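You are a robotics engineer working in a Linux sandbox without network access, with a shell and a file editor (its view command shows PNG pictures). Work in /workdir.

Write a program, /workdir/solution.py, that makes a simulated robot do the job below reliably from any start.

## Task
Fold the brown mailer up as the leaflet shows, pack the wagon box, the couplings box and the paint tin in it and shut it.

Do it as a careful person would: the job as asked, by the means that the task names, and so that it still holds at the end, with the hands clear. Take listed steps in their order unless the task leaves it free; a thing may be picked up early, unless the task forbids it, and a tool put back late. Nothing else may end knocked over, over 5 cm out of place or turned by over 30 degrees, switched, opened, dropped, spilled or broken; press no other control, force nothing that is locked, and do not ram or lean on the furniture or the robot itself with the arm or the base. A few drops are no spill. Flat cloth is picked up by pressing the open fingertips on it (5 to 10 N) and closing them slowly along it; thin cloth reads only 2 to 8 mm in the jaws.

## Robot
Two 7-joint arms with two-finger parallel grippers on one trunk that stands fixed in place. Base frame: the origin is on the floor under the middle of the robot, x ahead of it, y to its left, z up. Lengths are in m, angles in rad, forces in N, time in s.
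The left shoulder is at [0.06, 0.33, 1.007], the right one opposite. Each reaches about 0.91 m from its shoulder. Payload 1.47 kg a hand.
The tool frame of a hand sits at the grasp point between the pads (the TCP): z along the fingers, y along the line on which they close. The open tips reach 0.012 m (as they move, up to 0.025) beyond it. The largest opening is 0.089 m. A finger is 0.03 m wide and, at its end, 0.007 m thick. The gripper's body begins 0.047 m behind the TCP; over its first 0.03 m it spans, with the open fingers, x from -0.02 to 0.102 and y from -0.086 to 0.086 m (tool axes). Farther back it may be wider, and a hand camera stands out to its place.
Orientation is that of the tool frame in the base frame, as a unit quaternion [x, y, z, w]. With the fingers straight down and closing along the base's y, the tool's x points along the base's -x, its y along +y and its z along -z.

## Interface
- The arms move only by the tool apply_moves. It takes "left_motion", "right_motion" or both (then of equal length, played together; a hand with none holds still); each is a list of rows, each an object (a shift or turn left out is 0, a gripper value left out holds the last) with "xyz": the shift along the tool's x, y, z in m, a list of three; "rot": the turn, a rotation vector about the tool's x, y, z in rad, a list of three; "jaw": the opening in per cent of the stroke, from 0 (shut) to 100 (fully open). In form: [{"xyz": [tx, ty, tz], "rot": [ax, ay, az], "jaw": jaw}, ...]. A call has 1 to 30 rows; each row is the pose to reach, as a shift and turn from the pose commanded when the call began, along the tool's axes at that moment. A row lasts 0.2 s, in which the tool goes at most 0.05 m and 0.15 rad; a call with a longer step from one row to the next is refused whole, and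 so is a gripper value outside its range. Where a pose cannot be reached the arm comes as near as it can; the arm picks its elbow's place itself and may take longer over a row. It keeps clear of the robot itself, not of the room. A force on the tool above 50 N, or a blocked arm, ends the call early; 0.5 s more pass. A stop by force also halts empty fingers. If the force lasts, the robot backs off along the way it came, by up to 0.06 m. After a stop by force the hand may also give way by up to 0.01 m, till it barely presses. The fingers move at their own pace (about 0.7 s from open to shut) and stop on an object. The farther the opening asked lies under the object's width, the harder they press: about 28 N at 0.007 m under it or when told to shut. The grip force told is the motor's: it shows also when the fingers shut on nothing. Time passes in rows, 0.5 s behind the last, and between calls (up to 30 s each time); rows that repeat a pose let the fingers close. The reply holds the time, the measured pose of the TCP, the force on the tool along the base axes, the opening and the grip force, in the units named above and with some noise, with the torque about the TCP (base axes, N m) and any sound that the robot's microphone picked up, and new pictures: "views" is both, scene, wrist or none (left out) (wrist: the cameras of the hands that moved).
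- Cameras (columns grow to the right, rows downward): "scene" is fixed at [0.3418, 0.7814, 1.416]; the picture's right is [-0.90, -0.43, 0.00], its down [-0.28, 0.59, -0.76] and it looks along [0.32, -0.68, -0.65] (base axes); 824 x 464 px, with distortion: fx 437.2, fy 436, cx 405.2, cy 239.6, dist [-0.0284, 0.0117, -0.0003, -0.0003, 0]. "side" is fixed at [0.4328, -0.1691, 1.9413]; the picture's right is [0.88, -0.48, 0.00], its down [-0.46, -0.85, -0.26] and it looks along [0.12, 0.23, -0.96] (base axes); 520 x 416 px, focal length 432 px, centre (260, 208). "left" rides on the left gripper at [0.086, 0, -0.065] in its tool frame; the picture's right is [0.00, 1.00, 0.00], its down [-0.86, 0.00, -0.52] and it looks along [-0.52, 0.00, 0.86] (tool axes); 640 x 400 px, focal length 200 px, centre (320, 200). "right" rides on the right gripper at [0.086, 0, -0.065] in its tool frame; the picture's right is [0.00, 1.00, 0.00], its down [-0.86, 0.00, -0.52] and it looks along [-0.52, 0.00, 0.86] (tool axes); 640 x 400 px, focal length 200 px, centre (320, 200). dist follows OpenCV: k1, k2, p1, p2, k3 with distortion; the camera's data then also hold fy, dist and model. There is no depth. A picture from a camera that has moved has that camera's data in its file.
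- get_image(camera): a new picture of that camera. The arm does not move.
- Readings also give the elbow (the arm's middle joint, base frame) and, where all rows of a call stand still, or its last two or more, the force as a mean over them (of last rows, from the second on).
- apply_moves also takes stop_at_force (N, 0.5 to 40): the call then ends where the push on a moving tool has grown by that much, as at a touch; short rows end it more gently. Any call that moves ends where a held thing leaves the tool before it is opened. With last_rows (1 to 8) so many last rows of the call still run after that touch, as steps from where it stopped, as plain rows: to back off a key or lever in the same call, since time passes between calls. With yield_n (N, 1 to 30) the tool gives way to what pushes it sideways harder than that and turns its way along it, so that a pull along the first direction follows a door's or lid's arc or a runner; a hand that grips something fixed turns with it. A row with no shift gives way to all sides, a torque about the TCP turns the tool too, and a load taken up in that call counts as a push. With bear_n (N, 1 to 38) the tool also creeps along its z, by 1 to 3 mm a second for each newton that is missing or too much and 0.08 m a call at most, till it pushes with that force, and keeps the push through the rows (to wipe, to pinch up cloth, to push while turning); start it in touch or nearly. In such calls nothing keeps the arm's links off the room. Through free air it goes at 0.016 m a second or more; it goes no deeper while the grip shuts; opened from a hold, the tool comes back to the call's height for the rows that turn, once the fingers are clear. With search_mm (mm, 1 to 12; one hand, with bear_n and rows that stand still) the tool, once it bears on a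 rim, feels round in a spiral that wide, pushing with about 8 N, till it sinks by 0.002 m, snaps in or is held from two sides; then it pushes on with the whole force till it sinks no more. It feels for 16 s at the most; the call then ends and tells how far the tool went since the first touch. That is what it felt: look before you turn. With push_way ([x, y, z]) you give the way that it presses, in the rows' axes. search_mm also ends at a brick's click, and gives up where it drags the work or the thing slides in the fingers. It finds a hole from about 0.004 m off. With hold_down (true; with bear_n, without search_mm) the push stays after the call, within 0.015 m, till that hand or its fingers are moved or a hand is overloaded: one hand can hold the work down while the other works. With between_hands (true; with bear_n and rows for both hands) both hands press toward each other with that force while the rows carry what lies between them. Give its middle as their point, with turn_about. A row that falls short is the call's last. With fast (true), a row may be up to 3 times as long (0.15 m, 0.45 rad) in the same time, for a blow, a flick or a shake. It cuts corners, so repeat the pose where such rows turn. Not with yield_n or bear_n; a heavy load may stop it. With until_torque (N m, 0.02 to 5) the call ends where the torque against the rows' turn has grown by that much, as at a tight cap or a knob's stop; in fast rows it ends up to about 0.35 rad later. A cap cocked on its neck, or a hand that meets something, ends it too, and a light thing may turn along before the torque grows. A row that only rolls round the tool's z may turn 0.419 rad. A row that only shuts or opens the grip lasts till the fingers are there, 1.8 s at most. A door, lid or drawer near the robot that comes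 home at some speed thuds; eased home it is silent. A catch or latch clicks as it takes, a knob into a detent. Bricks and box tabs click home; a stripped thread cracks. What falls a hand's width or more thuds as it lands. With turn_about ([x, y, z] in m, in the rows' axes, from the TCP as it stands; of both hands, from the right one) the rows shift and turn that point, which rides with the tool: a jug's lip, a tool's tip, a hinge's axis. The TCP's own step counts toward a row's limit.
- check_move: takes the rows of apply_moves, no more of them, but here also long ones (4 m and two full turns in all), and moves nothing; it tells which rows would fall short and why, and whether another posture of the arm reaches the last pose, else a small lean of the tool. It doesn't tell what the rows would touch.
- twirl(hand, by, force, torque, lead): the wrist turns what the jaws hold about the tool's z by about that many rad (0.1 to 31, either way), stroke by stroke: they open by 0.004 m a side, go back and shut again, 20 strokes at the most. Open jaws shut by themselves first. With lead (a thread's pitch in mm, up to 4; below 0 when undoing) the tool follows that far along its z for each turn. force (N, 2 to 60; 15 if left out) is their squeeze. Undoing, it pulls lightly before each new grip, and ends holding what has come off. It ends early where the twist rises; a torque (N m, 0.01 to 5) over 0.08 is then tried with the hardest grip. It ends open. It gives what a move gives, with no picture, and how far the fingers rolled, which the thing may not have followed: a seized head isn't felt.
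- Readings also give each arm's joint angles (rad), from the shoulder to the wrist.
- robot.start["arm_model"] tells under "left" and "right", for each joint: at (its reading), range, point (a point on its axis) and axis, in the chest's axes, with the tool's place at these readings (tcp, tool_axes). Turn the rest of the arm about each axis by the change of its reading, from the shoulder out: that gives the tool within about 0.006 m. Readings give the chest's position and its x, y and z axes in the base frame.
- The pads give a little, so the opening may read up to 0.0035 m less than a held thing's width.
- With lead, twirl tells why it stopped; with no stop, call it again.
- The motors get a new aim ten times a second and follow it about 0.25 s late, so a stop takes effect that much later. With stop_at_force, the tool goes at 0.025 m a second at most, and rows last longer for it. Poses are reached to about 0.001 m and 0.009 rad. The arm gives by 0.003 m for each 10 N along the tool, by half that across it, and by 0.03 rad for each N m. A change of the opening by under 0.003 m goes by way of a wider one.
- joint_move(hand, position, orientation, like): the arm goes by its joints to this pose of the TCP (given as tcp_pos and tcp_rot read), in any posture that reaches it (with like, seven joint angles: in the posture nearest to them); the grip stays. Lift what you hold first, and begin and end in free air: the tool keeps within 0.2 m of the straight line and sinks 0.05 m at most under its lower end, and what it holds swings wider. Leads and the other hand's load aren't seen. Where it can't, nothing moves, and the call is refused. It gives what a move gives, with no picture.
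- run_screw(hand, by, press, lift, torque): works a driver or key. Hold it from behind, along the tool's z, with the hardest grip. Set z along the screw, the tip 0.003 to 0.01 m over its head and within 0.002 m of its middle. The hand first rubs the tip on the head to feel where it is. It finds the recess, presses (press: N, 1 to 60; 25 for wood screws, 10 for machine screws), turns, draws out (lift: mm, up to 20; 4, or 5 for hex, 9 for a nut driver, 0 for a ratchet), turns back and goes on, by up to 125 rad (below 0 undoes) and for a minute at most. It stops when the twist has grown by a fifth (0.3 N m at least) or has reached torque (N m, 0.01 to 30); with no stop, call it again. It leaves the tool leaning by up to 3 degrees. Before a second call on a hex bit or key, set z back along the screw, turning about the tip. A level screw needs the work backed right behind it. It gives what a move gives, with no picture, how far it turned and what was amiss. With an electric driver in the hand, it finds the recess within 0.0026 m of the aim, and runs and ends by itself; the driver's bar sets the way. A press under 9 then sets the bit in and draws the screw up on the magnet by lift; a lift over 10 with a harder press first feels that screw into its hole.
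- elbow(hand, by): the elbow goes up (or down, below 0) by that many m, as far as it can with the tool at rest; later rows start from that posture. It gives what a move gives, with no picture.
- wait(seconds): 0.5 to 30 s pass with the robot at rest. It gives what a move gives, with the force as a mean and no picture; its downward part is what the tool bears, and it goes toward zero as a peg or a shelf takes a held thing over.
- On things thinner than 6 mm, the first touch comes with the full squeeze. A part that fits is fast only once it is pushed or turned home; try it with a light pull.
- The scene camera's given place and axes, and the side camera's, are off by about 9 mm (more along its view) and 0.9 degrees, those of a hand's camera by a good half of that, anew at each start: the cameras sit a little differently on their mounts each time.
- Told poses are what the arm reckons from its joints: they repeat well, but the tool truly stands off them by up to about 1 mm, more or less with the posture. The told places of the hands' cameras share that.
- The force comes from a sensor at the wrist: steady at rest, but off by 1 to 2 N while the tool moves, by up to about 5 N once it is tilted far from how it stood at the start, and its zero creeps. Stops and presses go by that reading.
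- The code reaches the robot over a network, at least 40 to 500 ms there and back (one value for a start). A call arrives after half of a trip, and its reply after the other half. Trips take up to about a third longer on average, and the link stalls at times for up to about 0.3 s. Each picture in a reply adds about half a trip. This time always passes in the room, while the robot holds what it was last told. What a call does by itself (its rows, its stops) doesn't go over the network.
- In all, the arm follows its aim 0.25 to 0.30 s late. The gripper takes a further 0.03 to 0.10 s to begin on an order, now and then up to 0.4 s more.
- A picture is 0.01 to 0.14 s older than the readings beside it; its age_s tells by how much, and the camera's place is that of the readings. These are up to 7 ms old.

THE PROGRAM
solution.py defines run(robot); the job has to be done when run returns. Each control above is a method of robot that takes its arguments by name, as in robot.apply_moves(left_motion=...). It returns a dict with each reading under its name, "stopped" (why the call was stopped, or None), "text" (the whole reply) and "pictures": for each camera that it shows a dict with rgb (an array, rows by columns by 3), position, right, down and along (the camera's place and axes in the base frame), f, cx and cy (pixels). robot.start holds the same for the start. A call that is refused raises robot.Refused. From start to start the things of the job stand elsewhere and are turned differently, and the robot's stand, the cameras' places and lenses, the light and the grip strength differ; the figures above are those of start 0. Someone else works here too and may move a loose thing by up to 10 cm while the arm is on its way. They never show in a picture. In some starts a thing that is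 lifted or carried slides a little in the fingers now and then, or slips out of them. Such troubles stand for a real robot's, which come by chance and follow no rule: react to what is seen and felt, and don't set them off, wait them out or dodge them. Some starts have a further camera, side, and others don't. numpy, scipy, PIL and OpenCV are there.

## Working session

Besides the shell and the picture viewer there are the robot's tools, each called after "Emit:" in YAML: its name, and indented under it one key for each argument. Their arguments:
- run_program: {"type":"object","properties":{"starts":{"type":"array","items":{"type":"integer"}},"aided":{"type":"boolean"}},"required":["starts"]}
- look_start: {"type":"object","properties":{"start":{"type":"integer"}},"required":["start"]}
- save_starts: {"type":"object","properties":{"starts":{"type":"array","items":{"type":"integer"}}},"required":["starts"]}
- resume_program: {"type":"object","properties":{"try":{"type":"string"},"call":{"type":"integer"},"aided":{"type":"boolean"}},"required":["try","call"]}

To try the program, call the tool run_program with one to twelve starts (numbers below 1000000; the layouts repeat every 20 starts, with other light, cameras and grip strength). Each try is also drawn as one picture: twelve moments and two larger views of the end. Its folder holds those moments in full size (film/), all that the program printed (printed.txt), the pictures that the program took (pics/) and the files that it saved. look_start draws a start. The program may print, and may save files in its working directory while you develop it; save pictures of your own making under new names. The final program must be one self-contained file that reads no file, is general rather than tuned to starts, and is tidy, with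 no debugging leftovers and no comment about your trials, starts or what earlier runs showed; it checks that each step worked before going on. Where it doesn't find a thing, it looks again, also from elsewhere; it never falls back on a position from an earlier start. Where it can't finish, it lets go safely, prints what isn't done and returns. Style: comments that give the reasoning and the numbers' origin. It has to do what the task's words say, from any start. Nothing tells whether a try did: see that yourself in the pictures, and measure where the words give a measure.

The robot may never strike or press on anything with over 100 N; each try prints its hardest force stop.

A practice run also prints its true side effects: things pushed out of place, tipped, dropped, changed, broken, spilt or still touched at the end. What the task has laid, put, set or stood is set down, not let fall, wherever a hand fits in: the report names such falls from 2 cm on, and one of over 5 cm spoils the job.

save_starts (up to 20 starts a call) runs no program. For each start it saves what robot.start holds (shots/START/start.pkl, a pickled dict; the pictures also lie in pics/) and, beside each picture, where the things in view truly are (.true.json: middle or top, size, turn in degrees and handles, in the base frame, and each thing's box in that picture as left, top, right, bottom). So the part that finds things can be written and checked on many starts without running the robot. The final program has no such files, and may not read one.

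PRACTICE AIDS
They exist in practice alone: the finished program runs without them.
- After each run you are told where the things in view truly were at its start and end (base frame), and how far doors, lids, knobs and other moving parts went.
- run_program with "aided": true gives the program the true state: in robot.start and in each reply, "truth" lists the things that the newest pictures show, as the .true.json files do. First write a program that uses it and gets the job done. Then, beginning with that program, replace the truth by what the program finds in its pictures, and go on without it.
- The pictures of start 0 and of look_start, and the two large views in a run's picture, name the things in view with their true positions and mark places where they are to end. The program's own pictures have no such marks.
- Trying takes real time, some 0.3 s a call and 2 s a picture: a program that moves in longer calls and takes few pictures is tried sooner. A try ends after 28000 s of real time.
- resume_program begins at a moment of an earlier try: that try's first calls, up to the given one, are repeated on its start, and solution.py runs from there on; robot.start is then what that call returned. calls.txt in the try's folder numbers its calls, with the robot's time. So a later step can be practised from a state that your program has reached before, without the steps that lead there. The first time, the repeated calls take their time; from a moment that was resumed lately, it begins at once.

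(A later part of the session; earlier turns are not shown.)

```bash
cd /workdir && cat src/f_fold.py src/h_shut.py
```

```text
# ---------------------------------------------------------------------------------------------
# Folding the tray.
#
# A flap that lies flat leaves no gap for a finger. So a pad first pushes against its cut edge, along
# the card, and lifts it by friction. Let go, the flap springs back to a few mm over the table, and
# that is enough for a leaning finger to slide under it.


def parked(hand, R, w=0.0):
    """The waiting place: beside the flat blank's 221 and level with the top of the open lid."""
    return tip_at((SIDE[hand] * 260, -20, 220), R, w)


def ready(rig, **cameras):
    """Bring hands to their waiting places, each with its camera on the given side."""
    rig.ready(**{hand: parked(hand, tool(camera)) for hand, camera in cameras.items()})


def leave(rig, hand, by):
    """Draw back along the fingers and go to the waiting place; the jaws stay as they are."""
    pose = rig.aim(hand)
    if hand in rig.pressing:
        rig.pressing.discard(hand)
        pose = shifted(rig.sensed(hand)._replace(w=pose.w), 8 * W)
    rig.go(**{hand: [pose, backed(pose, by), parked(hand, pose.R, pose.w)]})


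def on_arc(hinge, out, angle, radius, behind=0.0):
    """A point of a flap that lay along `out` and is folded up by `angle`, or `behind` its mid plane."""
    return (np.asarray(hinge, float) + CARD / 2 * W + radius * (out * cos(angle) + W * sin(angle))
            + behind * (out * sin(angle) - W * cos(angle)))


def back_wall(rig):
    """Back wall, lid and tuck make one lever 226 long. Lifted at its end it takes under 1 N, and it
    folds where the moment is greatest, at the back wall's crease."""
    hinge = np.array([38, 56.5, 0])

    def pad(point, lean, w=OPEN):
        return tip_at(point, tool(U, lean, V), w, V)

    def arc(behind, *points):
        return [pad(on_arc(hinge, V, angle, radius, behind), lean) for angle, radius, lean in points]

    # The holder stands on the right side wall and leans out of the lever's sweep.
    holder = tip_at((128, 8, CARD), tool(V, 48, U))
    ready(rig, left=U, right=V)
    rig.go([pad(hinge + 234 * V + z * W, 3.5) for z in (60, 8)], [backed(holder, 80), backed(holder, 25)])
    rig.press("right", holder, -22 * W + 2 * V); say(rig, 'held')
    # Down to the table behind the edge, and 6 into it, which the arm's give turns into 8 N.
    rig.go(left=[pad(hinge + v * V + z * W, 3.5) for v, z in ((233, 0), (228, -0.5), (224, -2), (220, -3))], step=3)
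    say(rig, 'pushed')
    rig.go(left=arc(1.5, (1, 220, 4), (3, 220, 6), (8, 220, 9), (14, 219, 12), (21, 216, 15), (28, 212, 15)), step=15); say(rig, 28)
    rig.go(left=arc(1.5, (21, 217, 15), (12, 222, 9), (8, 234, 6), (1, 233, 6))); say(rig, 'off')
    # Under the edge, and over to 148 degrees; the crease gets 2 s to set there.
    rig.go(left=arc(0.5, (1, 218, 15), (8, 215, 17), (15, 213, 20), (25, 210, 22)), step=15); say(rig, 25)
    rig.go(left=arc(0.5, (40, 206, 25), (55, 205, 25), (72, 205, 25), (90, 205, 25)), step=30); say(rig, 90)
    way = arc(1.5, (105, 200, 20), (120, 200, 15), (134, 200, 10), (148, 200, 5))
    rig.go(left=way + way[-1:] * 10, step=30); say(rig, 'over')
    # Back with the lever as it springs up, and off its top.
    way = arc(1.5, (125, 200, 5), (105, 200, 5), (88, 200, 5)) + [tip_at(on_arc(hinge, V, 78, 197), tool(U), OPEN)]
    rig.go(left=way + [backed(way[-1], 45), tip_at((-200, 50, 260), tool(U), OPEN)])
    leave(rig, "right", 100); say(rig, 'back')


def front_wall(rig):
    """This lever is only 61 long and takes 3.7 N. To lift that by friction the pad has to push with
    14 N, and the holder to press with twice that so that the blank stays."""
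    hinge = np.array([52, -56.5, 0])

    def pad(point, lean, w=42):
        return tip_at(point, tool(-U, lean, -V), w, -V)

    def pushing(angle, lean, along, across):
        """The aim that puts these forces on the wall's edge."""
        edge = on_arc(hinge, -V, angle, 61, CARD / 2)
        force = along * (V * cos(angle) - W * sin(angle)) + across * (V * sin(angle) + W * cos(angle))
        return pad(edge + rig.give("right", edge, force), lean)

    # The holder presses in line with the push, leaning to the left to make room for the other hand.
    holder = tip_at((34, 18, CARD + 15 * sin(30)), tool(U, 30, -U))
    ready(rig, left=U, right=-U)
    rig.go([backed(holder, 150), backed(holder, 25)],
           [pad(hinge - 69 * V + 120 * W + 150 * U, 7), pad(hinge - 69 * V + 8 * W, 7)])
    rig.press("left", holder, -27 * W - 5 * V); say(rig, 'held')
    held = rig.aim("left")
    braced = shifted(held, rig.give("left", holder.p, -5 * V))
    zero, push = rig.force("right"), 14.0
    way = [pad(hinge - 68 * V, 7), pad(hinge - 64 * V - 0.5 * W, 7), pushing(0, 7, 4, -4), pushing(0, 7, push, -6)]
    rig.go([held] * 3 + [braced], way, step=3)
    say(rig, 'pushed')
    for part in (((3, 7, 1),), ((7, 9, 2.5), (12, 13, 3.7)), ((18, 17, 3.7), (25, 22, 3.7))):
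        push += np.clip(14 + (rig.force("right") - zero) @ V, -3, 5)  # make up what the sensor says is missing
        rig.go(right=[pushing(angle, lean, push, across) for angle, lean, across in part], step=7); say(rig, (part[-1][0], round(push)))
    rig.go(held, [pad(on_arc(hinge, -V, 20, 72), 30), pad(hinge - 72 * V + 3.5 * W, 40)]); say(rig, 'off')
    under = [pad(on_arc(hinge, -V, angle, radius, 1.5), 40) for angle, radius in ((15, 53), (30, 50), (45, 48))]
    rig.go(right=[pad(hinge - 56 * V + 3.5 * W, 40)] + under, step=8); say(rig, 'in')
    # The jaws close on the way over, so that the idle finger misses the holder.
    way = [pad(on_arc(hinge, -V, angle, 48, 1.5), 38, w)
           for angle, w in ((60, 42), (75, 42), (90, 35), (105, 28), (120, 20), (137, 14))]
    rig.go(right=way + way[-1:] * 2, step=12); say(rig, 'over')
    way = [pad(on_arc(hinge, -V, angle, 52, 1.5), 35, 14) for angle in (120, 105, 90, 70)]
    rig.go(right=way + [pad((52, -110, 110), 30, 14)], step=20)
    leave(rig, "right", 30)
    leave(rig, "left", 150); say(rig, 'front')


def drag(rig, state, x, y):
    """Take the mailer by its raised tuck and draw it to `x`, `y`, square to the robot."""
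    R, t = folded(dict(state, x=0, y=0, z=0, yaw=0))[list(PANELS).index("tuck")]
    tips = R @ [-10, 252, CARD / 2] + t  # 25 up the tuck from its crease
    # In line with the tuck, as far as the wrist, 170 mm up the hand, stays in reach.
    spare = 620 - np.hypot(*(tips - rig.shoulder("left"))[:2])
    lean = min(90 - state["tuck"], np.degrees(np.arcsin(np.clip(spare / 170, -0.1, 1))))
    grip = tip_at(tips, tool(-U, lean, V), 60)
    shift = rig.axes.T @ ([x, y, state["z"]] - rig.origin)
    turn = wrap(SQUARE - state["yaw"])
    ready(rig, left=-U, right=V)
    rig.go(left=[shifted(backed(grip, 50), -120 * U), backed(grip, 50), grip])
    rig.go(left=[grip._replace(w=0)] * 2); say(rig, 'drag grip'); log(rig.sensed('left').w)
    # The right hand keeps its distance.
    rig.go(*[[Pose(rot(W, turn * t) @ pose.p + shift * t, rot(W, turn * t) @ pose.R, pose.w)
              for t in (0.25, 0.5, 0.75, 1)] for pose in (rig.aim("left"), rig.aim("right"))], step=25)
    rig.origin, rig.axes = rig.origin + rig.axes @ shift, rot(W, SQUARE)
    rig.go(left=[rig.aim("left")._replace(w=60)] * 2); say(rig, 'dragged')
    leave(rig, "left", 50)


def hold_base(rig, hand, u=30, lean=15):
    """Hold the base down from the hand's own side; 20 N give some 10 N of friction, twice what a fold takes."""
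    out = SIDE[hand] * U
    holder = tip_at(u * out + (CARD + 15 * sin(lean)) * W, tool(out, lean, out))
    rig.go(**{hand: [backed(holder, 150), backed(holder, 25)]})
    rig.press(hand, holder, -20 * W)


def ear(rig, hand, end, wall):
    """Sweep an ear round its crease at u = 90 to about 145 degrees with the shut fingers, which lean out
    from under the lid. `end` is -1 for the front ear and 1 for the back one; its wall stands at `wall`."""
    side = SIDE[hand]
    straight = tool(V, 50, side * U)
    toward = unit([side, -0.27 if end < 0 else 0, 0])  # 15 degrees forward, past the back ear
    R = tool(side * np.cross(W, toward), 50, toward)

    def tip(u, v, z=25, R=R):
        return tip_at((side * u, end * v, z), R)

    def go(*way, **options):
        rig.go(**{hand: way}, **options)

    behind = on_arc(56.5 * V, V, wall, 58)[1] + 21  # half a finger and 6 mm behind the ear's top
    go(tip(190, behind, 85, straight), tip(150, behind, 50, straight), *[tip(124, behind, 28, straight)] * 2)
    go(tip(122, 80, R=straight), tip(125, 58, R=straight), tip(115, 40), tip(95, 20), tip(75, 17),
       *[tip(60, 29)] * 8, step=14)
    say(rig, 'ear')
    go(tip(75, 19), tip(100, 19, 30), tip(125, 25, 45), tip(190, 40, 95), step=25); say(rig, 'off')


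def lid_back(rig, state):
    """The lid stands in line with the back wall and would crowd the hands once that is upright. The right
    hand holds the wall upright by its ear, and the left bends the lid back by its tuck."""
    angle = state["back"]

    def on_ear(wall, w):
        turn = rot(U, wall - 90)
        return tip_at([90, 56.5, CARD / 2] + turn @ [0, -29, 33], turn @ tool(-V, 25, -V), w)  # the ear's middle

    def on_tuck(lid, tuck, w):
        crease = on_arc([-20, 56.5, 61], V, lid, LID)
        return tip_at(crease + 22 * (V * cos(tuck) + W * sin(tuck)), tool(-U, 90 - tuck, V), w)

    ready(rig, left=-U, right=-V)
    start = on_ear(angle, 44)
    rig.go(right=[shifted(backed(start, 70), 60 * U - 20 * V), backed(start, 50), start]); say(rig, 'at ear')
    rig.go(right=[start._replace(w=0)] * 2); say(rig, 'grip'); log(rig.sensed('right').w)
    rig.pressing.add("right")
    pull = [on_ear(wall, 0) for wall in np.linspace(angle, 90, 5)]
    rig.go(right=pull + [shifted(pull[-1], rig.give("right", pull[-1].p, -8 * W))], step=6); say(rig, 'pulled')
    # The wall lags its ear by 4 degrees, and lid and tuck have come up with it.
    start = on_tuck(state["lid"] + 86 - angle, state["tuck"] + 86 - angle, 60)
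    rig.go(left=[shifted(backed(start, 50), -120 * U), backed(start, 50), start]); say(rig, 'before')
    rig.go(left=[start._replace(w=0)] * 2)
    # Down to 35 degrees, from where the lid springs back to about 60.
    rig.go(left=[on_tuck(*p, 0) for p in ((80, 88), (65, 80), (50, 80), (35, 80), (35, 80))], step=20); say(rig, 'lid back')
    rig.go(left=[on_tuck(50, 80, 0), on_tuck(63, 80, 0)] + [on_tuck(63, 80, 60)] * 2, step=20); say(rig, 'off')
    leave(rig, "left", 50)
    rig.go(right=pull[:0:-1], step=6)
    rig.pressing.discard("right")
    rig.go(right=[pull[1]._replace(w=44)] * 2)
    leave(rig, "right", 70); say(rig, 'released')


def side_axes(hand, lean, tilt=0):
    """The jaws across a side wall, the hand leant outward by `lean` and tilted forward, off the lid, by `tilt`."""
    return rot(np.cross(W, SIDE[hand] * U), lean) @ tool(V if hand == "left" else -V, tilt, -V)


def side_pad(hand, u, z, lean, w=OPEN, tilt=0):
    """The pose with the outer pad's tip at `u` and `z`."""
    out = SIDE[hand] * U
    return tip_at(u * out + z * W - tilt / 5 * V, side_axes(hand, lean, tilt), w, out)


def curl_side(rig, hand):
    """Lift a flat side wall by its edge at u = 221 and bend it in, so that it rests clear of the table."""
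    def go(*way, **options):
        rig.go(**{hand: [side_pad(hand, *p) for p in way]}, **options)

    go((231, 40, 3.5), (231, 8, 3.5))
    go((230, 0, 3.5), (224, -0.5, 3.5), (219, -2, 3.5), (213, -3, 3.5), step=3); say(rig, 'pushed')
    # Round the crease at u = 93, 8 inside the edge's arc to keep up the push.
    go((213, 0, 4), (213, 6, 8), (212, 14, 15), (210, 22, 22), (207, 30, 30), (203, 38, 35), (198, 46, 38),
       (191, 55, 40), step=10)
    go((178, 72, 40), (162, 87, 40), (140, 100, 40), (118, 107, 40), step=15); say(rig, 'curl')
    go((160, 95, 40), (200, 70, 40), (240, 55, 40)); say(rig, 'off')


def side_wall(rig, hand, rolled):
    """Raise a curled side wall, roll its inner half over the ears and press its tabs home. The other hand
    holds the base. `rolled` says that the wall has been rolled before and has sprung open again."""
    out, holder, first = SIDE[hand] * U, OTHER[hand], hand == "right"

    def pad(u, z, lean, w, tilt=0):
        return side_pad(hand, u, z, lean, w, tilt / 3 if first else tilt)

    def upper(angle, radius, lean, w):
        """The inner pad under the wall."""
        return tip_at(on_arc(93.2 * out, out, angle, radius), side_axes(hand, lean), w, -out)

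    def on_ears(w, z):
        return tip_at(-96 * out + 3 * V + z * W, tool(-out), w)

    def go(*way, **options):
        rig.go(**{hand: way}, **options)

    # The inner wall fits only between upright front and back walls. Until one side is locked, the holder
    # rights them by pressing on the top edges of the two ears on its own side.
    if first:
        rig.unpress(holder, [tip_at(-50 * out + 85 * W, tool(-out, 15, -out)), on_ears(OPEN, 90), on_ears(OPEN, 72)])
        rig.settle(holder)
        rig.pressing.add(holder)
        rig.go(**{holder: on_ears(OPEN, 60)}, step=4); say(rig, 'on ears')
    if rolled:
        go(pad(185, 75, 50, 85), pad(185, 75, 50, 85), pad(160, 50, 50, 85))
        go(pad(125, 22, 50, 85), pad(108, 25, 50, 80), step=18); say(rig, 'again')
    else:
        # In under the wall's end, 128 from its crease, from above, since the goods may stand close by.
        go(upper(28, 170, 40, 0), upper(11, 146, 40, 0))
        go(upper(11, 123, 40, 0), upper(18, 121, 42, 0), upper(30, 118, 45, 0), upper(45, 112, 48, 0),
           upper(60, 104, 50, 0), upper(75, 98, 50, 20), step=18); say(rig, 'raise')
    if first:
        for w, z in ((80, 56.5), (70, 53), (60, 50)):
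            rig.go(**{holder: on_ears(w, z)}); say(rig, 'upright')
    # The outer pad keeps the outer wall upright at u = 95 while the hand rolls upright over it and the
    # jaws close: so the inner finger takes the inner wall over the top and down.
    go(*([] if rolled else [upper(90, 95, 50, 40), upper(102, 94, 50, 55)]), pad(96, 42, 50, 60, 10), step=14); say(rig, 'up')
    go(pad(95.5, 37, 35, 58, 18), pad(95.5, 34, 22, 54, 18), pad(95.5, 28, 10, 48, 18), step=5); say(rig, 'mid')
    go(pad(95.5, 22, 3, 42, 17), pad(95.5, 16, 0, 37, 15), pad(95.5, 13, 0, 32, 15), step=5); say(rig, 'low0')
    # At an opening of 28 the tabs meet the base, and the inner wall has to ride up 3 mm on them. The
    # hand rises with it, or the finger's friction would jam it there.
    go(pad(95.5, 15, 0, 26, 15), pad(95.5, 18, 0, 20, 15), pad(95.5, 20, 0, 14, 15), step=5); say(rig, 'low')
    shut = pad(95, 14, 0, 10, 15)._replace(w=0)
    go(*[shut] * 4); say(rig, 'pinch'); log(rig.sensed(hand).w, rig.reading[hand + '_grasp_force'])
    # The three layers are 10 thick. A light grip strokes the inner wall down, so that its tabs find their slots.
    light = shut._replace(w=7.5)
    go(light, light); log('eased', rig.sensed(hand).w, rig.reading[hand + '_grasp_force'])
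    go(*[shifted(light, rig.give(hand, light.p, -14 * W) - 3 * W)] * 2, step=3); say(rig, 'stroked')
    if first:
        # The ears have splayed under the holder. Its own side wall can push them aside only from about 72
        # degrees on, and jams under them otherwise, so it draws them in by 10 mm, or 20 degrees, as it leaves.
        rig.go(**{holder: shifted(rig.aim(holder), 10 * out)}, step=4); say(rig, 'drawn in')
        leave(rig, holder, 60); say(rig, 'unheld')
    go(*[shut._replace(w=30)] * 3); say(rig, 'open')
    # A press on the wall's top, over the inner wall, clicks them home.
    top = tip_at(88 * out - 5 * V + 69 * W, side_axes(hand, 0, 15))
    go(*[backed(shut._replace(w=30), 70)] * 2, *[backed(top, 14)] * 2)
    rig.press(hand, top, -24 * W); say(rig, 'seat')
    leave(rig, hand, 40); say(rig, 'away')
    if not first:
        leave(rig, holder, 100)


# ---------------------------------------------------------------------------------------------
# Shutting. Wings and tuck enter the tray only when folded by 90 degrees or more, and spring back from
# that. So they are creased first, and then held in while the lid comes down: the wings until the side
# walls keep them, the tuck until the front wall does. Here `lid` is 0 lying back and 180 shut.


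def lid_axes(lid):
    """Along the lid from its hinge, and out of its outer face."""
    return V * cos(lid) + W * sin(lid), V * sin(lid) - W * cos(lid)


def on_lid(lid, u, s, inside=0.0, back=5.0):
    """A point `s` from the hinge. The back wall leans out as far as its ears let it, which sets that 5 mm back."""
    along, outer = lid_axes(lid)
    return np.array([u, 56.5 + back, 62.3]) + s * along - inside * outer


def crease_wing(rig, hand, lid, tuck):
    """Sweep a wing round its crease at u = 82 to 110 degrees. The other hand takes the lid by the
    tuck, and keeps it."""
    holder, side = OTHER[hand], SIDE[hand]

    def tip(u, inside):
        return tip_at(on_lid(lid, side * u, 60, inside), tool(-V, 50, side * U))

    u, lean = (30, 30) if holder == "right" else (-10, 0)  # the right hand leans to reach that far
    start = tip_at(on_lid(lid, u, LID) + 22 * lid_axes(tuck)[0], rot(U, tuck - 90) @ tool(-U, lean, U), 60)
    rig.go(**{holder: [shifted(backed(start, 50), -120 * side * U), backed(start, 50), start]})
    rig.go(**{holder: [start._replace(w=0)] * 2}); say(rig, 'tuck')
    rig.go(**{hand: [shifted(tip(200, 0), 50 * W), tip(165, -36), tip(120, -34)]})
    rig.go(**{hand: [tip(120, -15), tip(120, 10), tip(110, 32), tip(92, 46), tip(71, 46), tip(71, 46)]}, step=12); say(rig, 'wing')
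    rig.go(**{hand: [tip(100, 50), tip(150, 50)]}, step=25); say(rig, 'off')
    leave(rig, hand, 30)


def crease_flaps(rig, lid, tuck):
    """Crease both wings and the tuck; all three then rest at about 50 degrees, and the lid upright."""
    def on_wall(w):
        return tip_at((89.8, -14, 47), tool(-V, 40, -V), w)  # leaning forward, clear of the wing

    def over_tuck(lid, fold, radius, off=0.0):
        """The shut left fingers, upright, on the tuck's outer face."""
        along, outer = lid_axes(lid + fold)
        return tip_at(on_lid(lid, 0, LID) + radius * along + (CARD / 2 + 4.5 * abs(outer[1]) + off) * outer, tool(-U))

    ready(rig, left=-U, right=-U)
    rig.go(left=parked("left", tool(-V)))
    crease_wing(rig, "left", lid, tuck)
    rig.go(right=[rig.aim("right")._replace(w=60)] * 2)
    leave(rig, "right", 50); say(rig, 'released')
    ready(rig, left=-U, right=-V)
    crease_wing(rig, "right", lid, tuck)
    # The right hand holds the tray by its side wall, or the push on the tuck would tip it.
    rig.go(right=[shifted(backed(on_wall(38), 70), 60 * U), backed(on_wall(38), 50), on_wall(38)]); say(rig, 'at wall')
    rig.go(right=[on_wall(0)] * 2); say(rig, 'wall'); log(rig.sensed('right').w)
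    rig.pressing.add("right")
    rig.go(right=shifted(on_wall(0), rig.give("right", on_wall(0).p, -6 * W)), step=3)
    let_go, behind = rig.aim("left")._replace(w=44), over_tuck(lid, tuck - lid, 36, 26)
    rig.go(left=[let_go] * 2 + [backed(let_go, 55)] + [shifted(behind, 45 * W)] * 2 + [behind]); say(rig, 'behind')
    # At 111 degrees the wings meet the side walls' tops and prop the lid, so that the tuck folds instead.
    rig.go(left=[over_tuck(70, 20, 34), over_tuck(90, 25, 34), over_tuck(110, 28, 36)], step=20); say(rig, 'pushed')
    rig.go(left=[over_tuck(111, *p) for p in ((45, 41), (65, 42), (85, 42), (102, 41), (102, 41))], step=10); say(rig, 'tuck bent')
    rig.go(left=[over_tuck(111, 75, 50), shifted(over_tuck(111, 60, 62), 40 * W)], step=20); say(rig, 'eased')
    leave(rig, "left", 30)
    rig.go(right=on_wall(0), step=3)
    rig.pressing.discard("right")
    rig.go(right=[on_wall(36)] * 2)
    leave(rig, "right", 50); say(rig, 'creased')


def on_wing(hand, lid, s, reach, wing, depth):
    """One finger's corner on the lid, `s` from the hinge and `reach` from the middle; the
    other's beside the wing, `wing` from the middle and `depth` inside the lid."""
    side = SIDE[hand]
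    along, outer = lid_axes(lid)
    # The hands lean apart, and back while the lid is steep.
    z = -unit([side * np.interp(lid, (145, 166), (0.85, 0.4)), np.interp(lid, (75, 100, 140), (0.52, 0.28, 0)), 1])
    span = side * (wing - reach) * U - (depth + CARD / 2) * outer
    span -= along * (span @ z) / (along @ z)
    y = -side * unit(span)
    x = np.cross(y, z)
    x, y = x * -np.sign(x @ along), y * -np.sign(x @ along)
    corner = on_lid(lid, side * reach, s, -CARD / 2)
    return tip_at(corner + 15 * x, np.stack([x, y, z], 1), min(np.linalg.norm(span), OPEN), -span)


def wings_in(rig, lid):
    """Each hand pinches a wing to 100 degrees against the lid, and both take the lid down."""
    def go(*way, **options):
        rig.go(*[[on_wing(hand, *p) for p in way] for hand in HANDS], **options)

    ready(rig, left=V, right=V)
    wide = {hand: on_wing(hand, lid - 8, 102, 62, 122, 42) for hand in HANDS}
    rig.go(**{hand: [shifted(pose, SIDE[hand] * 70 * U + 60 * W), backed(pose, 30), pose]
              for hand, pose in wide.items()}); say(rig, 'wide')
    go((lid - 3, 102, 60, 114, 38), (lid - 3, 101, 54, 98, 36), (lid - 2, 99, 50, 85, 32),
       (lid, 96, 48, 76, 28), step=8); say(rig, 'wings')
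    go((96, 92, 48, 76, 27), (108, 87, 48, 76, 27), step=4); say(rig, 108)
    go((118, 84, 48, 76, 27), (130, 82, 48, 76, 27), (142, 82, 48, 76, 27), step=4); say(rig, 142)
    # The wings are in. The outer fingers make way for the walls, and the inner ones crease the lid's
    # hinge as far as the tuck allows, so that the lid rests at 135 to 140 and keeps the wings in.
    go((146, 82, 49, 92, 28), (152, 84, 50, 112, 28), (160, 88, 52, 120, 28), *[(167, 90, 52, 120, 26)] * 2, step=6); say(rig, 'pressed')
    go(*[(angle, 88, 52, 120, 28) for angle in (150, 130, 115)], step=10); say(rig, 'eased')
    rig.go(*[[backed(rig.aim(hand), 50), parked(hand, rig.aim(hand).R, 78)] for hand in HANDS]); say(rig, 'left')


def tuck_in(rig):
    """The left hand pinches the tuck against the lid and takes it in behind the front wall. The right
    fingers stand behind the back wall, so that neither the box nor the hinge can give way."""
    def on_tuck(lid, fold, radius, s):
        """One finger on the lid, `s` from its hinge, and the other on the tuck, `radius` from its crease."""
        back = on_lid(lid, -15, s, -CARD / 2, 0)
        along, outer = lid_axes(lid + fold)
        span = back - (on_lid(lid, -15, LID, back=0) + radius * along + CARD / 2 * outer)
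        return tip_at(back, tool(-U, np.degrees(np.arctan2(span[2], span[1])), -V), np.linalg.norm(span), V)

    toward = unit([1, 0.17, 0])  # 10 degrees off the wall, so that the tips touch it first
    stop = tip_at((-20, 70.5, 44), tool(np.cross(W, toward), 55, toward))  # the wall's face and about half a finger
    start = on_tuck(122, 40, 48, 75)
    ready(rig, left=-U, right=V)
    rig.go([shifted(start, -100 * U + 50 * W), backed(start, 40), start],
           [shifted(stop, 160 * U + 30 * V + 60 * W), shifted(stop, 20 * V + 10 * W), shifted(stop, 10 * V)]); say(rig, 'before')
    rig.go(on_tuck(140, 40, 48, 75), stop, step=8); say(rig, 'on lid')
    # Folded by 120 degrees, the tuck's edge passes 5 inside the front wall's top, with the lid at 149.
    rig.go(left=[on_tuck(140, 55, 47, 73), on_tuck(140, 78, 44, 68)], step=6); say(rig, 78)
    rig.go(left=[on_tuck(140, 98, 40, 64)] + [on_tuck(140, 120, 37, 62)] * 2, step=6); say(rig, 120)
    rig.go(left=on_tuck(149, 120, 36, 62), step=4); say(rig, 'edge')
    # The finger slides up the tuck ahead of the wall, and lets go when 30 of its 56 mm are in.
    rig.go(left=[on_tuck(158, 114, 33, 62), on_tuck(166, 104, 25, 62)], step=4); say(rig, 'in')
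    rig.go(left=[tip_at(on_lid(lid, -15, 62, -CARD / 2, 0), tool(-U, 2, -V), 72, V) for lid in (167, 177)], step=4); say(rig, 'down')
    rig.go(left=[shifted(rig.aim("left"), 30 * W)] * 2); say(rig, 'lifted')
    rig.go(right=[shifted(stop, 20 * V + 30 * W), shifted(stop, 130 * U + 20 * V + 70 * W)])
    leave(rig, "right", 30)


def press_lid(rig):
    """Press the lid flush near its front edge; 8 N overcome the flaps' friction and leave no mark."""
    top = tip_at(on_lid(180, -10, 92, -CARD / 2, 0), tool(-U))
    rig.go(left=[backed(top, 45)] * 3 + [backed(top, 15)])
    rig.go(left=[top, shifted(top, rig.give("left", top.p, -8 * W))], step=4); say(rig, 'pressed')
    leave(rig, "left", 60); say(rig, 'shut')
```

```bash
cd /workdir && cat src/i_job.py
```

```text
# ---------------------------------------------------------------------------------------------
# The job: each step is followed by a look, and done again if the look doesn't bear it out.

TABLE = 740.0  # a desk's usual height: a first guess, which the pictures and a touch correct
LID_CHAIN = ("back", "lid", "tuck")
WALLS_AND_LID = LID_CHAIN + ("front",)
WINGS = ("left wing", "right wing")


def viewpoint(hand, camera, lean):
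    """The hand's camera 360 mm from the mailer and `lean` degrees to its own side, where the folded
    walls stand out against the table. The mailer shows 12 degrees off the fingers' line, clear of them."""
    R = tool(camera, lean, SIDE[hand] * U)
    return Pose(np.array([0, 30, 60]) - R @ (360 * np.array([-sin(12), 0, cos(12)]) + [86, 0, -65]), R, 0)


def is_curled(state, hand):
    """Whether the side wall's far end is high enough for a finger to get under it."""
    return state[hand + " outer"] + state[hand + " top"] / 2 > 16


class Job:
    """The steps. The angles that they expect are where the creases rest after springing back."""

    def __init__(self, robot):
        self.robot, self.rig = robot, Rig(robot)
        self.mounts = {hand: np.zeros(6) for hand in HANDS}
        self.state = flat_state(450, 180, TABLE, SQUARE)
        self.table_edge = None
        self.goods = {}
        self.work_place = None

    def view(self, hand):
        picture = self.robot.get_image(camera=hand)["pictures"][hand]; keep(self, hand)
        return View(hand, picture, self.state["z"], self.mounts[hand])

    def views(self, left, right):
        """A picture from each side of the mailer, with the cameras on these sides of the hands."""
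        rig = self.rig
        x, y = np.clip((self.state["x"], self.state["y"]), (400, 100), (500, 250))  # where both arms reach
        rig.origin = np.array([x, y, self.state["z"]])
        rig.axes = rot(W, SQUARE)
        # From 30 degrees a far wall hides a lid that is ajar by up to 10 degrees; from 55, by 4.
        lean = 55 if self.state["lid"] > 120 else 30
        rig.ready(left=viewpoint("left", left, lean), right=viewpoint("right", right, lean))
        return [self.view(hand) for hand in HANDS]

    def adopt(self, state):
        self.state = state
        self.rig.origin, self.rig.axes = np.array([state["x"], state["y"], state["z"]]), rot(W, state["yaw"]); report(self)

    def look_for_blank(self, sides=((V, V),)):
        """Find the flat blank wherever it lies, from more places until it shows."""
        views = []
        for x, y in ((self.state["x"], self.state["y"]), (500, 250), (400, 100)):
            self.state.update(x=x, y=y)
            for left, right in sides:
                views += self.views(left, right)
            state, score = find_blank(views, self.state["z"])
            state, share = refine(views, state, PLACE); log('blank', score, share)
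            if score > 0.6:  # of 2 for card all over the shape and none round it
                self.adopt(state)
                return views
            sides = ((V, -V), (-V, V))
        raise Trouble("the flat mailer is not to be seen")

    def calibrate(self, views, free):
        """The blank's known outline shows how the hands' cameras really sit on their mounts."""
        for _ in range(2):
            self.state, share = refine(views, self.state, free, self.mounts)
        self.adopt(self.state); log('calibrated', share, self.mounts)

    def look(self, free=WALLS_AND_LID, sides=(V, V), *outcomes):
        """Find the mailer again. Each outcome gives the creases that a step may have changed. The right
        state fits over 0.7 of the outline; the rest is hidden by the fingers or seen against other card."""
        def fit(views, span):
            guesses = [dict(self.state, **outcome) for outcome in outcomes] + [self.state]
            return fit_mailer(views, guesses, free, span)

        other_sides = -sides[0], -sides[1]
        views = self.views(*sides)
        state, share = fit(views, 36); log('share', round(share, 2), DEBUG['fits'])
        if share < 0.7:  # someone may have moved it by 100
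            views += self.views(*other_sides)
            state, share = fit(views, 120); log('share', round(share, 2), DEBUG['fits'])
        if share < 0.6:  # it may lie at the pictures' margins: look where most card shows
            self.state = scan(views, self.state, x=(300, 30), y=(300, 30))
            views = self.views(*sides) + self.views(*other_sides)
            state, share = fit(views, 120); log('share', round(share, 2), DEBUG['fits'])
        if 0.3 < share < 0.7:  # other creases may have moved
            state, share = fit_mailer(views, [state], list(PANELS)[1:], fold=60); log('share', round(share, 2), DEBUG['fits'])
        if share < 0.5:
            raise Trouble("the mailer is not to be seen")
        self.adopt(state)

    def venture(self, act):
        """A move that breaks off may still have done its work: let go, and leave it to the next look."""
        try:
            act()
        except Trouble as trouble:
            print("Broke off:", trouble); broke(trouble)
            self.rig.retreat()

    def attempt(self, act, done, *looking):
        """Act and look until `done`."""
        for _ in range(4):
            self.venture(act)
            self.look(*looking)
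            if done(self.state):
                return
        raise Trouble("four attempts failed")

    def sight(self, view, thing):
        """Note where the thing stands, if the view shows it."""
        found = find_thing(view, thing, self.state["z"] + BOARD)
        if found and is_in_tray(self.rig.axes.T @ (found[0] - self.rig.origin)):
            found = find_thing(view, thing, self.state["z"] + CARD)
        log(thing.name, found and (self.rig.axes.T @ (found[0] - self.rig.origin), round(found[1])))
        if found:
            self.goods[thing] = found
        return bool(found)

    def look_for_goods(self, things, tray=False):
        """Look into the tray, if asked, and over the table, from more places until these things have shown."""
        rig, missing = self.rig, list(things)
        poses = [tip_at((u, v, 170), tool(-U), 60) for u, v in ((30, -10), (70, -25)) if tray]
        poses += [rig.from_base(tip_at((x, y, self.state["z"] + 300), tool(V), 60))
                  for x, y in ((520, -160), (400, -230), (600, -60), (600, -300), (380, -30))]
        for pose in poses:
            rig.ready(right=pose)
            view = self.view("right")
            missing = [thing for thing in missing if not self.sight(view, thing)]
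            if not missing:
                return
        raise Trouble("the %s is not to be seen" % missing[0].name)

    def in_work_frame(self, thing):
        return self.rig.axes.T @ (self.goods[thing][0] - self.rig.origin)

    def clear_of(self, things, x, y, room, depth=140):
        """`y`, or farther left if things stand less than `room` to the right of a mailer at `x` and
        less than `depth` behind it."""
        places = [self.goods[thing][0] for thing in things if not is_in_tray(self.in_work_frame(thing))]
        return max([y] + [place[1] + room for place in places if place[0] < x + depth])

    def is_at(self, x, y, distance, turn):
        state = self.state
        return np.hypot(state["x"] - x, state["y"] - y) < distance and abs(wrap(state["yaw"] - SQUARE)) < turn

    def bring_to_work_place(self):
        """The folding moves need the mailer where both arms reach all round it, and its base on the table."""
        for _ in range(3):
            if self.is_at(*self.work_place, 30, 9) and self.state["x"] > self.table_edge + 48:
                return
            drag(self.rig, self.state, *self.work_place)
            self.state.update(x=self.work_place[0], y=self.work_place[1], yaw=SQUARE)
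            self.look()

    def lay_out(self):
        """Find everything, slide the blank square, and fit the cameras' mounts on it from six sides."""
        rig = self.rig
        start = [View(name, picture, TABLE) for name, picture in self.robot.start["pictures"].items()]
        self.state = find_blank(start, TABLE)[0]
        views = self.look_for_blank(((V, -V), (-V, V)))
        self.calibrate(views, PLACE + ("z",))
        self.table_edge = find_table_edge(views, self.state)
        self.look_for_goods(PACKING)
        # The leaflet stands behind the blank, so the blank goes no more than 20 mm farther back than
        # it lies; at 440 the left hand just reaches behind it. The right hand needs the blank's 221
        # and 90 to 100 more beside it.
        x = min(np.vstack(outlines(self.state))[:, 0].max() + 20 - 283, max(440, self.table_edge + 18))
        y = self.clear_of(PACKING, x, np.interp(x, (340, 440, 450), (160, 220, 255)), 310); log('edge', self.table_edge, 'flat at', x, y)
        for _ in range(18):
            if self.is_at(x, y, 30, 10) and self.table_edge + 6 < self.state["x"] < x + 12:
                break
            self.venture(lambda: slide_blank(rig, x, y, self.table_edge + 15))
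            self.look_for_blank()
        self.state["z"] = feel_table(rig)
        self.adopt(self.state)
        views = [self.view(hand) for hand in HANDS]
        rig.ready(**{hand: tip_at((SIDE[hand] * 130, 30, 170), tool(SIDE[hand] * U)) for hand in HANDS})
        views += [self.view(hand) for hand in HANDS]
        views += self.look_for_blank(((-V, V), (V, -V)))
        self.calibrate(views, PLACE)
        x = max(440, self.table_edge + 65)
        self.work_place = x, self.clear_of(PACKING, x, 220, 320); log('work at', self.work_place)

    def raise_back_wall(self):
        self.attempt(lambda: back_wall(self.rig), lambda state: state["back"] > 55,
                     LID_CHAIN, (V, V), dict(back=68, lid=79, tuck=80))

    def raise_front_wall(self):
        def act():
            self.bring_to_work_place()
            front_wall(self.rig)

        self.attempt(act, lambda state: state["front"] > 55, WALLS_AND_LID, (V, -V), dict(front=70))

    def fold_ears(self, hand):
        rig, holder = self.rig, OTHER[hand]
        ears = (hand + " back ear", hand + " front ear")

        def act():
            self.bring_to_work_place()
            ready(rig, **{hand: V, holder: SIDE[holder] * U})
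            # While its own side's ears still stand out, the holder has room to keep farther off.
            hold_base(rig, holder, *((45, 20) if hand == "right" else ()))
            for name, end in zip(ears, (1, -1)):
                if self.state[name] < 60:
                    ear(rig, hand, end, self.state[PANELS[name].parent])
            leave(rig, hand, 10)
            leave(rig, holder, 100)

        self.attempt(act, lambda state: min(state[name] for name in ears) > 60, WALLS_AND_LID + ears,
                     (-V, V) if hand == "left" else (V, V), dict.fromkeys(ears, 80), {ears[0]: 80}, {ears[1]: 80})

    def curl_left_side(self):
        """Once the front and back walls stand upright, the ears' lower edges would pin a flat side wall down."""
        rig, chain = self.rig, ("left outer", "left top")

        def act():
            self.bring_to_work_place()
            ready(rig, left=V, right=U)
            hold_base(rig, "right")
            curl_side(rig, "left")
            leave(rig, "left", 10)
            leave(rig, "right", 100)

        self.attempt(act, lambda state: is_curled(state, "left"),
                     WALLS_AND_LID + chain, (-V, V), dict.fromkeys(chain, 20))

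    def bend_lid_back(self):
        def act():
            self.bring_to_work_place()
            lid_back(self.rig, self.state)

        self.attempt(act, lambda state: state["lid"] < state["back"] - 12,
                     WALLS_AND_LID, (V, -V), dict(lid=42, tuck=60))

    def lock_side(self, hand):
        rig, holder = self.rig, OTHER[hand]
        outer, top, inner = (hand + part for part in (" outer", " top", " inner"))
        locked = {outer: 90, top: 81, inner: 99, hand + " front ear": 90, hand + " back ear": 90,
                  "back": 84, "front": 84, "lid": 61, "tuck": 78}
        clicks, tries = rig.clicks, []

        def act():
            self.bring_to_work_place()
            ready(rig, **{hand: -SIDE[hand] * V, holder: SIDE[holder] * U})
            hold_base(rig, holder)
            if not is_curled(self.state, hand):
                curl_side(rig, hand)
            side_wall(rig, hand, self.state[inner] > 30); log('clicks', rig.clicks - clicks)
            tries.append(rig.clicks - clicks)

        # Both tabs click home. Should the microphone miss that, a wall pressed home three times that stays up will do.
        self.attempt(act, lambda state: state[outer] > 82 and (rig.clicks >= clicks + 2 or len(tries) > 2),
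                     WALLS_AND_LID + (outer,), (-V, V), locked, {outer: 52, top: 46, inner: 65})

    def is_packed(self, thing, distance=10, turn=12):
        """Whether the thing stands near enough to its place to leave room for the others."""
        off = np.linalg.norm(self.in_work_frame(thing)[:2] - PACKING[thing][0])
        return off < distance and (thing is TIN or abs(wrap(self.goods[thing][1] - self.state["yaw"], 180)) < turn)

    def make_room(self, things):
        """Keep the lid's wing, out to 134, a hand's 115 from these things, as far as the tray stays in reach."""
        x, y = self.work_place
        self.work_place = x, min(self.clear_of(things, x, y, 250, 185), np.interp(x, (430, 510), (215, 150)))
        self.bring_to_work_place()

    def fetch(self, thing):
        """Look again from just over the thing, in case it has been moved, and pack it."""
        rig = self.rig

        def grip():
            others = [place for other, (place, _) in self.goods.items() if other is not thing]
            return grip_on(rig, thing, *self.goods[thing], others)

        for _ in range(4):
            if not is_in_tray(self.in_work_frame(thing)):
                self.make_room([thing])
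                # Sideways first: the straight way to a thing farther back leads through the lid's wing.
                rig.go(right=shifted(rig.aim("right"), max(LANE + OPEN / 2 - rig.aim("right").p[0], 0) * U))
            pick, before = grip()[0], self.goods[thing][0]
            rig.ready(right=shifted(pick, 110 * W))
            rig.go(right=shifted(pick._replace(w=min(pick.w + 28, OPEN)), 110 * W))
            if not self.sight(self.view("right"), thing):
                self.look_for_goods([thing], tray=True)
            if np.linalg.norm(self.goods[thing][0] - before) < 20:
                break
        pack(rig, thing, *grip())

    def pack_goods(self):
        # Nearer the right arm, which has to reach across the box; shutting will push that 30 toward the edge.
        self.work_place = max(430, self.table_edge + 75), 130
        self.make_room(PACKING)
        for count, thing in enumerate(PACKING, 1):
            for tries in range(7):
                # A thing that has slipped into the tray and can't be set right may stay if it lies inside.
                if self.is_packed(thing) or tries > 3 and self.is_packed(thing, 40, 90):
                    break
                self.venture(lambda: self.fetch(thing))
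                self.look(LID_CHAIN, (-V, V))
                self.look_for_goods(list(PACKING)[:count], tray=True)
            else:
                raise Trouble("the %s could not be put in" % thing.name)
        if not all(is_in_tray(self.in_work_frame(thing)) for thing in PACKING):
            raise Trouble("not all of the goods are in the tray")

    def crease_lid_flaps(self):
        self.attempt(lambda: crease_flaps(self.rig, self.state["lid"], self.state["tuck"]),
                     lambda state: min(state[name] for name in WINGS) > 30 and state["tuck"] - state["lid"] > 30,
                     LID_CHAIN + WINGS, (V, -V), dict(dict.fromkeys(WINGS, 55), lid=85, tuck=136))

    def put_wings_in(self):
        self.attempt(lambda: wings_in(self.rig, self.state["lid"]),
                     lambda state: state["lid"] > 120 and min(state[name] for name in WINGS) > 75,
                     LID_CHAIN + WINGS, (-V, V), dict(dict.fromkeys(WINGS, 88), lid=138, tuck=185))

    def shut_lid(self):
        """With the tuck outside the lid springs back to 155 or less; with it inside, friction holds it past 165."""
        presses = []

        def act():
            if self.state["lid"] < 162:
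                tuck_in(self.rig)
            else:
                ready(self.rig, left=-U)
            press_lid(self.rig)
            presses.append(self.state["lid"])

        # The pictures give the lid to some 5 degrees, so one that has been pressed twice may read that much less.
        self.attempt(act, lambda state: state["lid"] > (167 if presses and presses[-1] >= 162 else 172),
                     LID_CHAIN, (-V, V), dict(lid=180, tuck=267))


def run(robot):
    job = Job(robot)
    steps = [("lay the blank out", job.lay_out),
             ("raise the back wall", job.raise_back_wall),
             ("raise the front wall", job.raise_front_wall),
             ("fold the right ears in", lambda: job.fold_ears("right")),
             ("fold the left ears in", lambda: job.fold_ears("left")),
             ("curl the left side wall", job.curl_left_side),
             ("bend the lid back", job.bend_lid_back),
             ("lock the right side wall", lambda: job.lock_side("right")),
             ("lock the left side wall", lambda: job.lock_side("left")),
             ("pack the goods", job.pack_goods),
             ("crease the lid's flaps", job.crease_lid_flaps),
             ("put the wings in", job.put_wings_in),
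             ("shut the lid", job.shut_lid)]
    steps = begin(job, steps)
    for i, (name, step) in enumerate(steps):
        try:
            mark(job, name)
            step()
        except (Trouble, robot.Refused) as trouble:
            broke(trouble)
            job.rig.retreat()
            print("Stopped: %s. Not done: %s." % (trouble, "; ".join(name for name, _ in steps[i:])))
            return
    print("The mailer is folded, packed and shut.")
```

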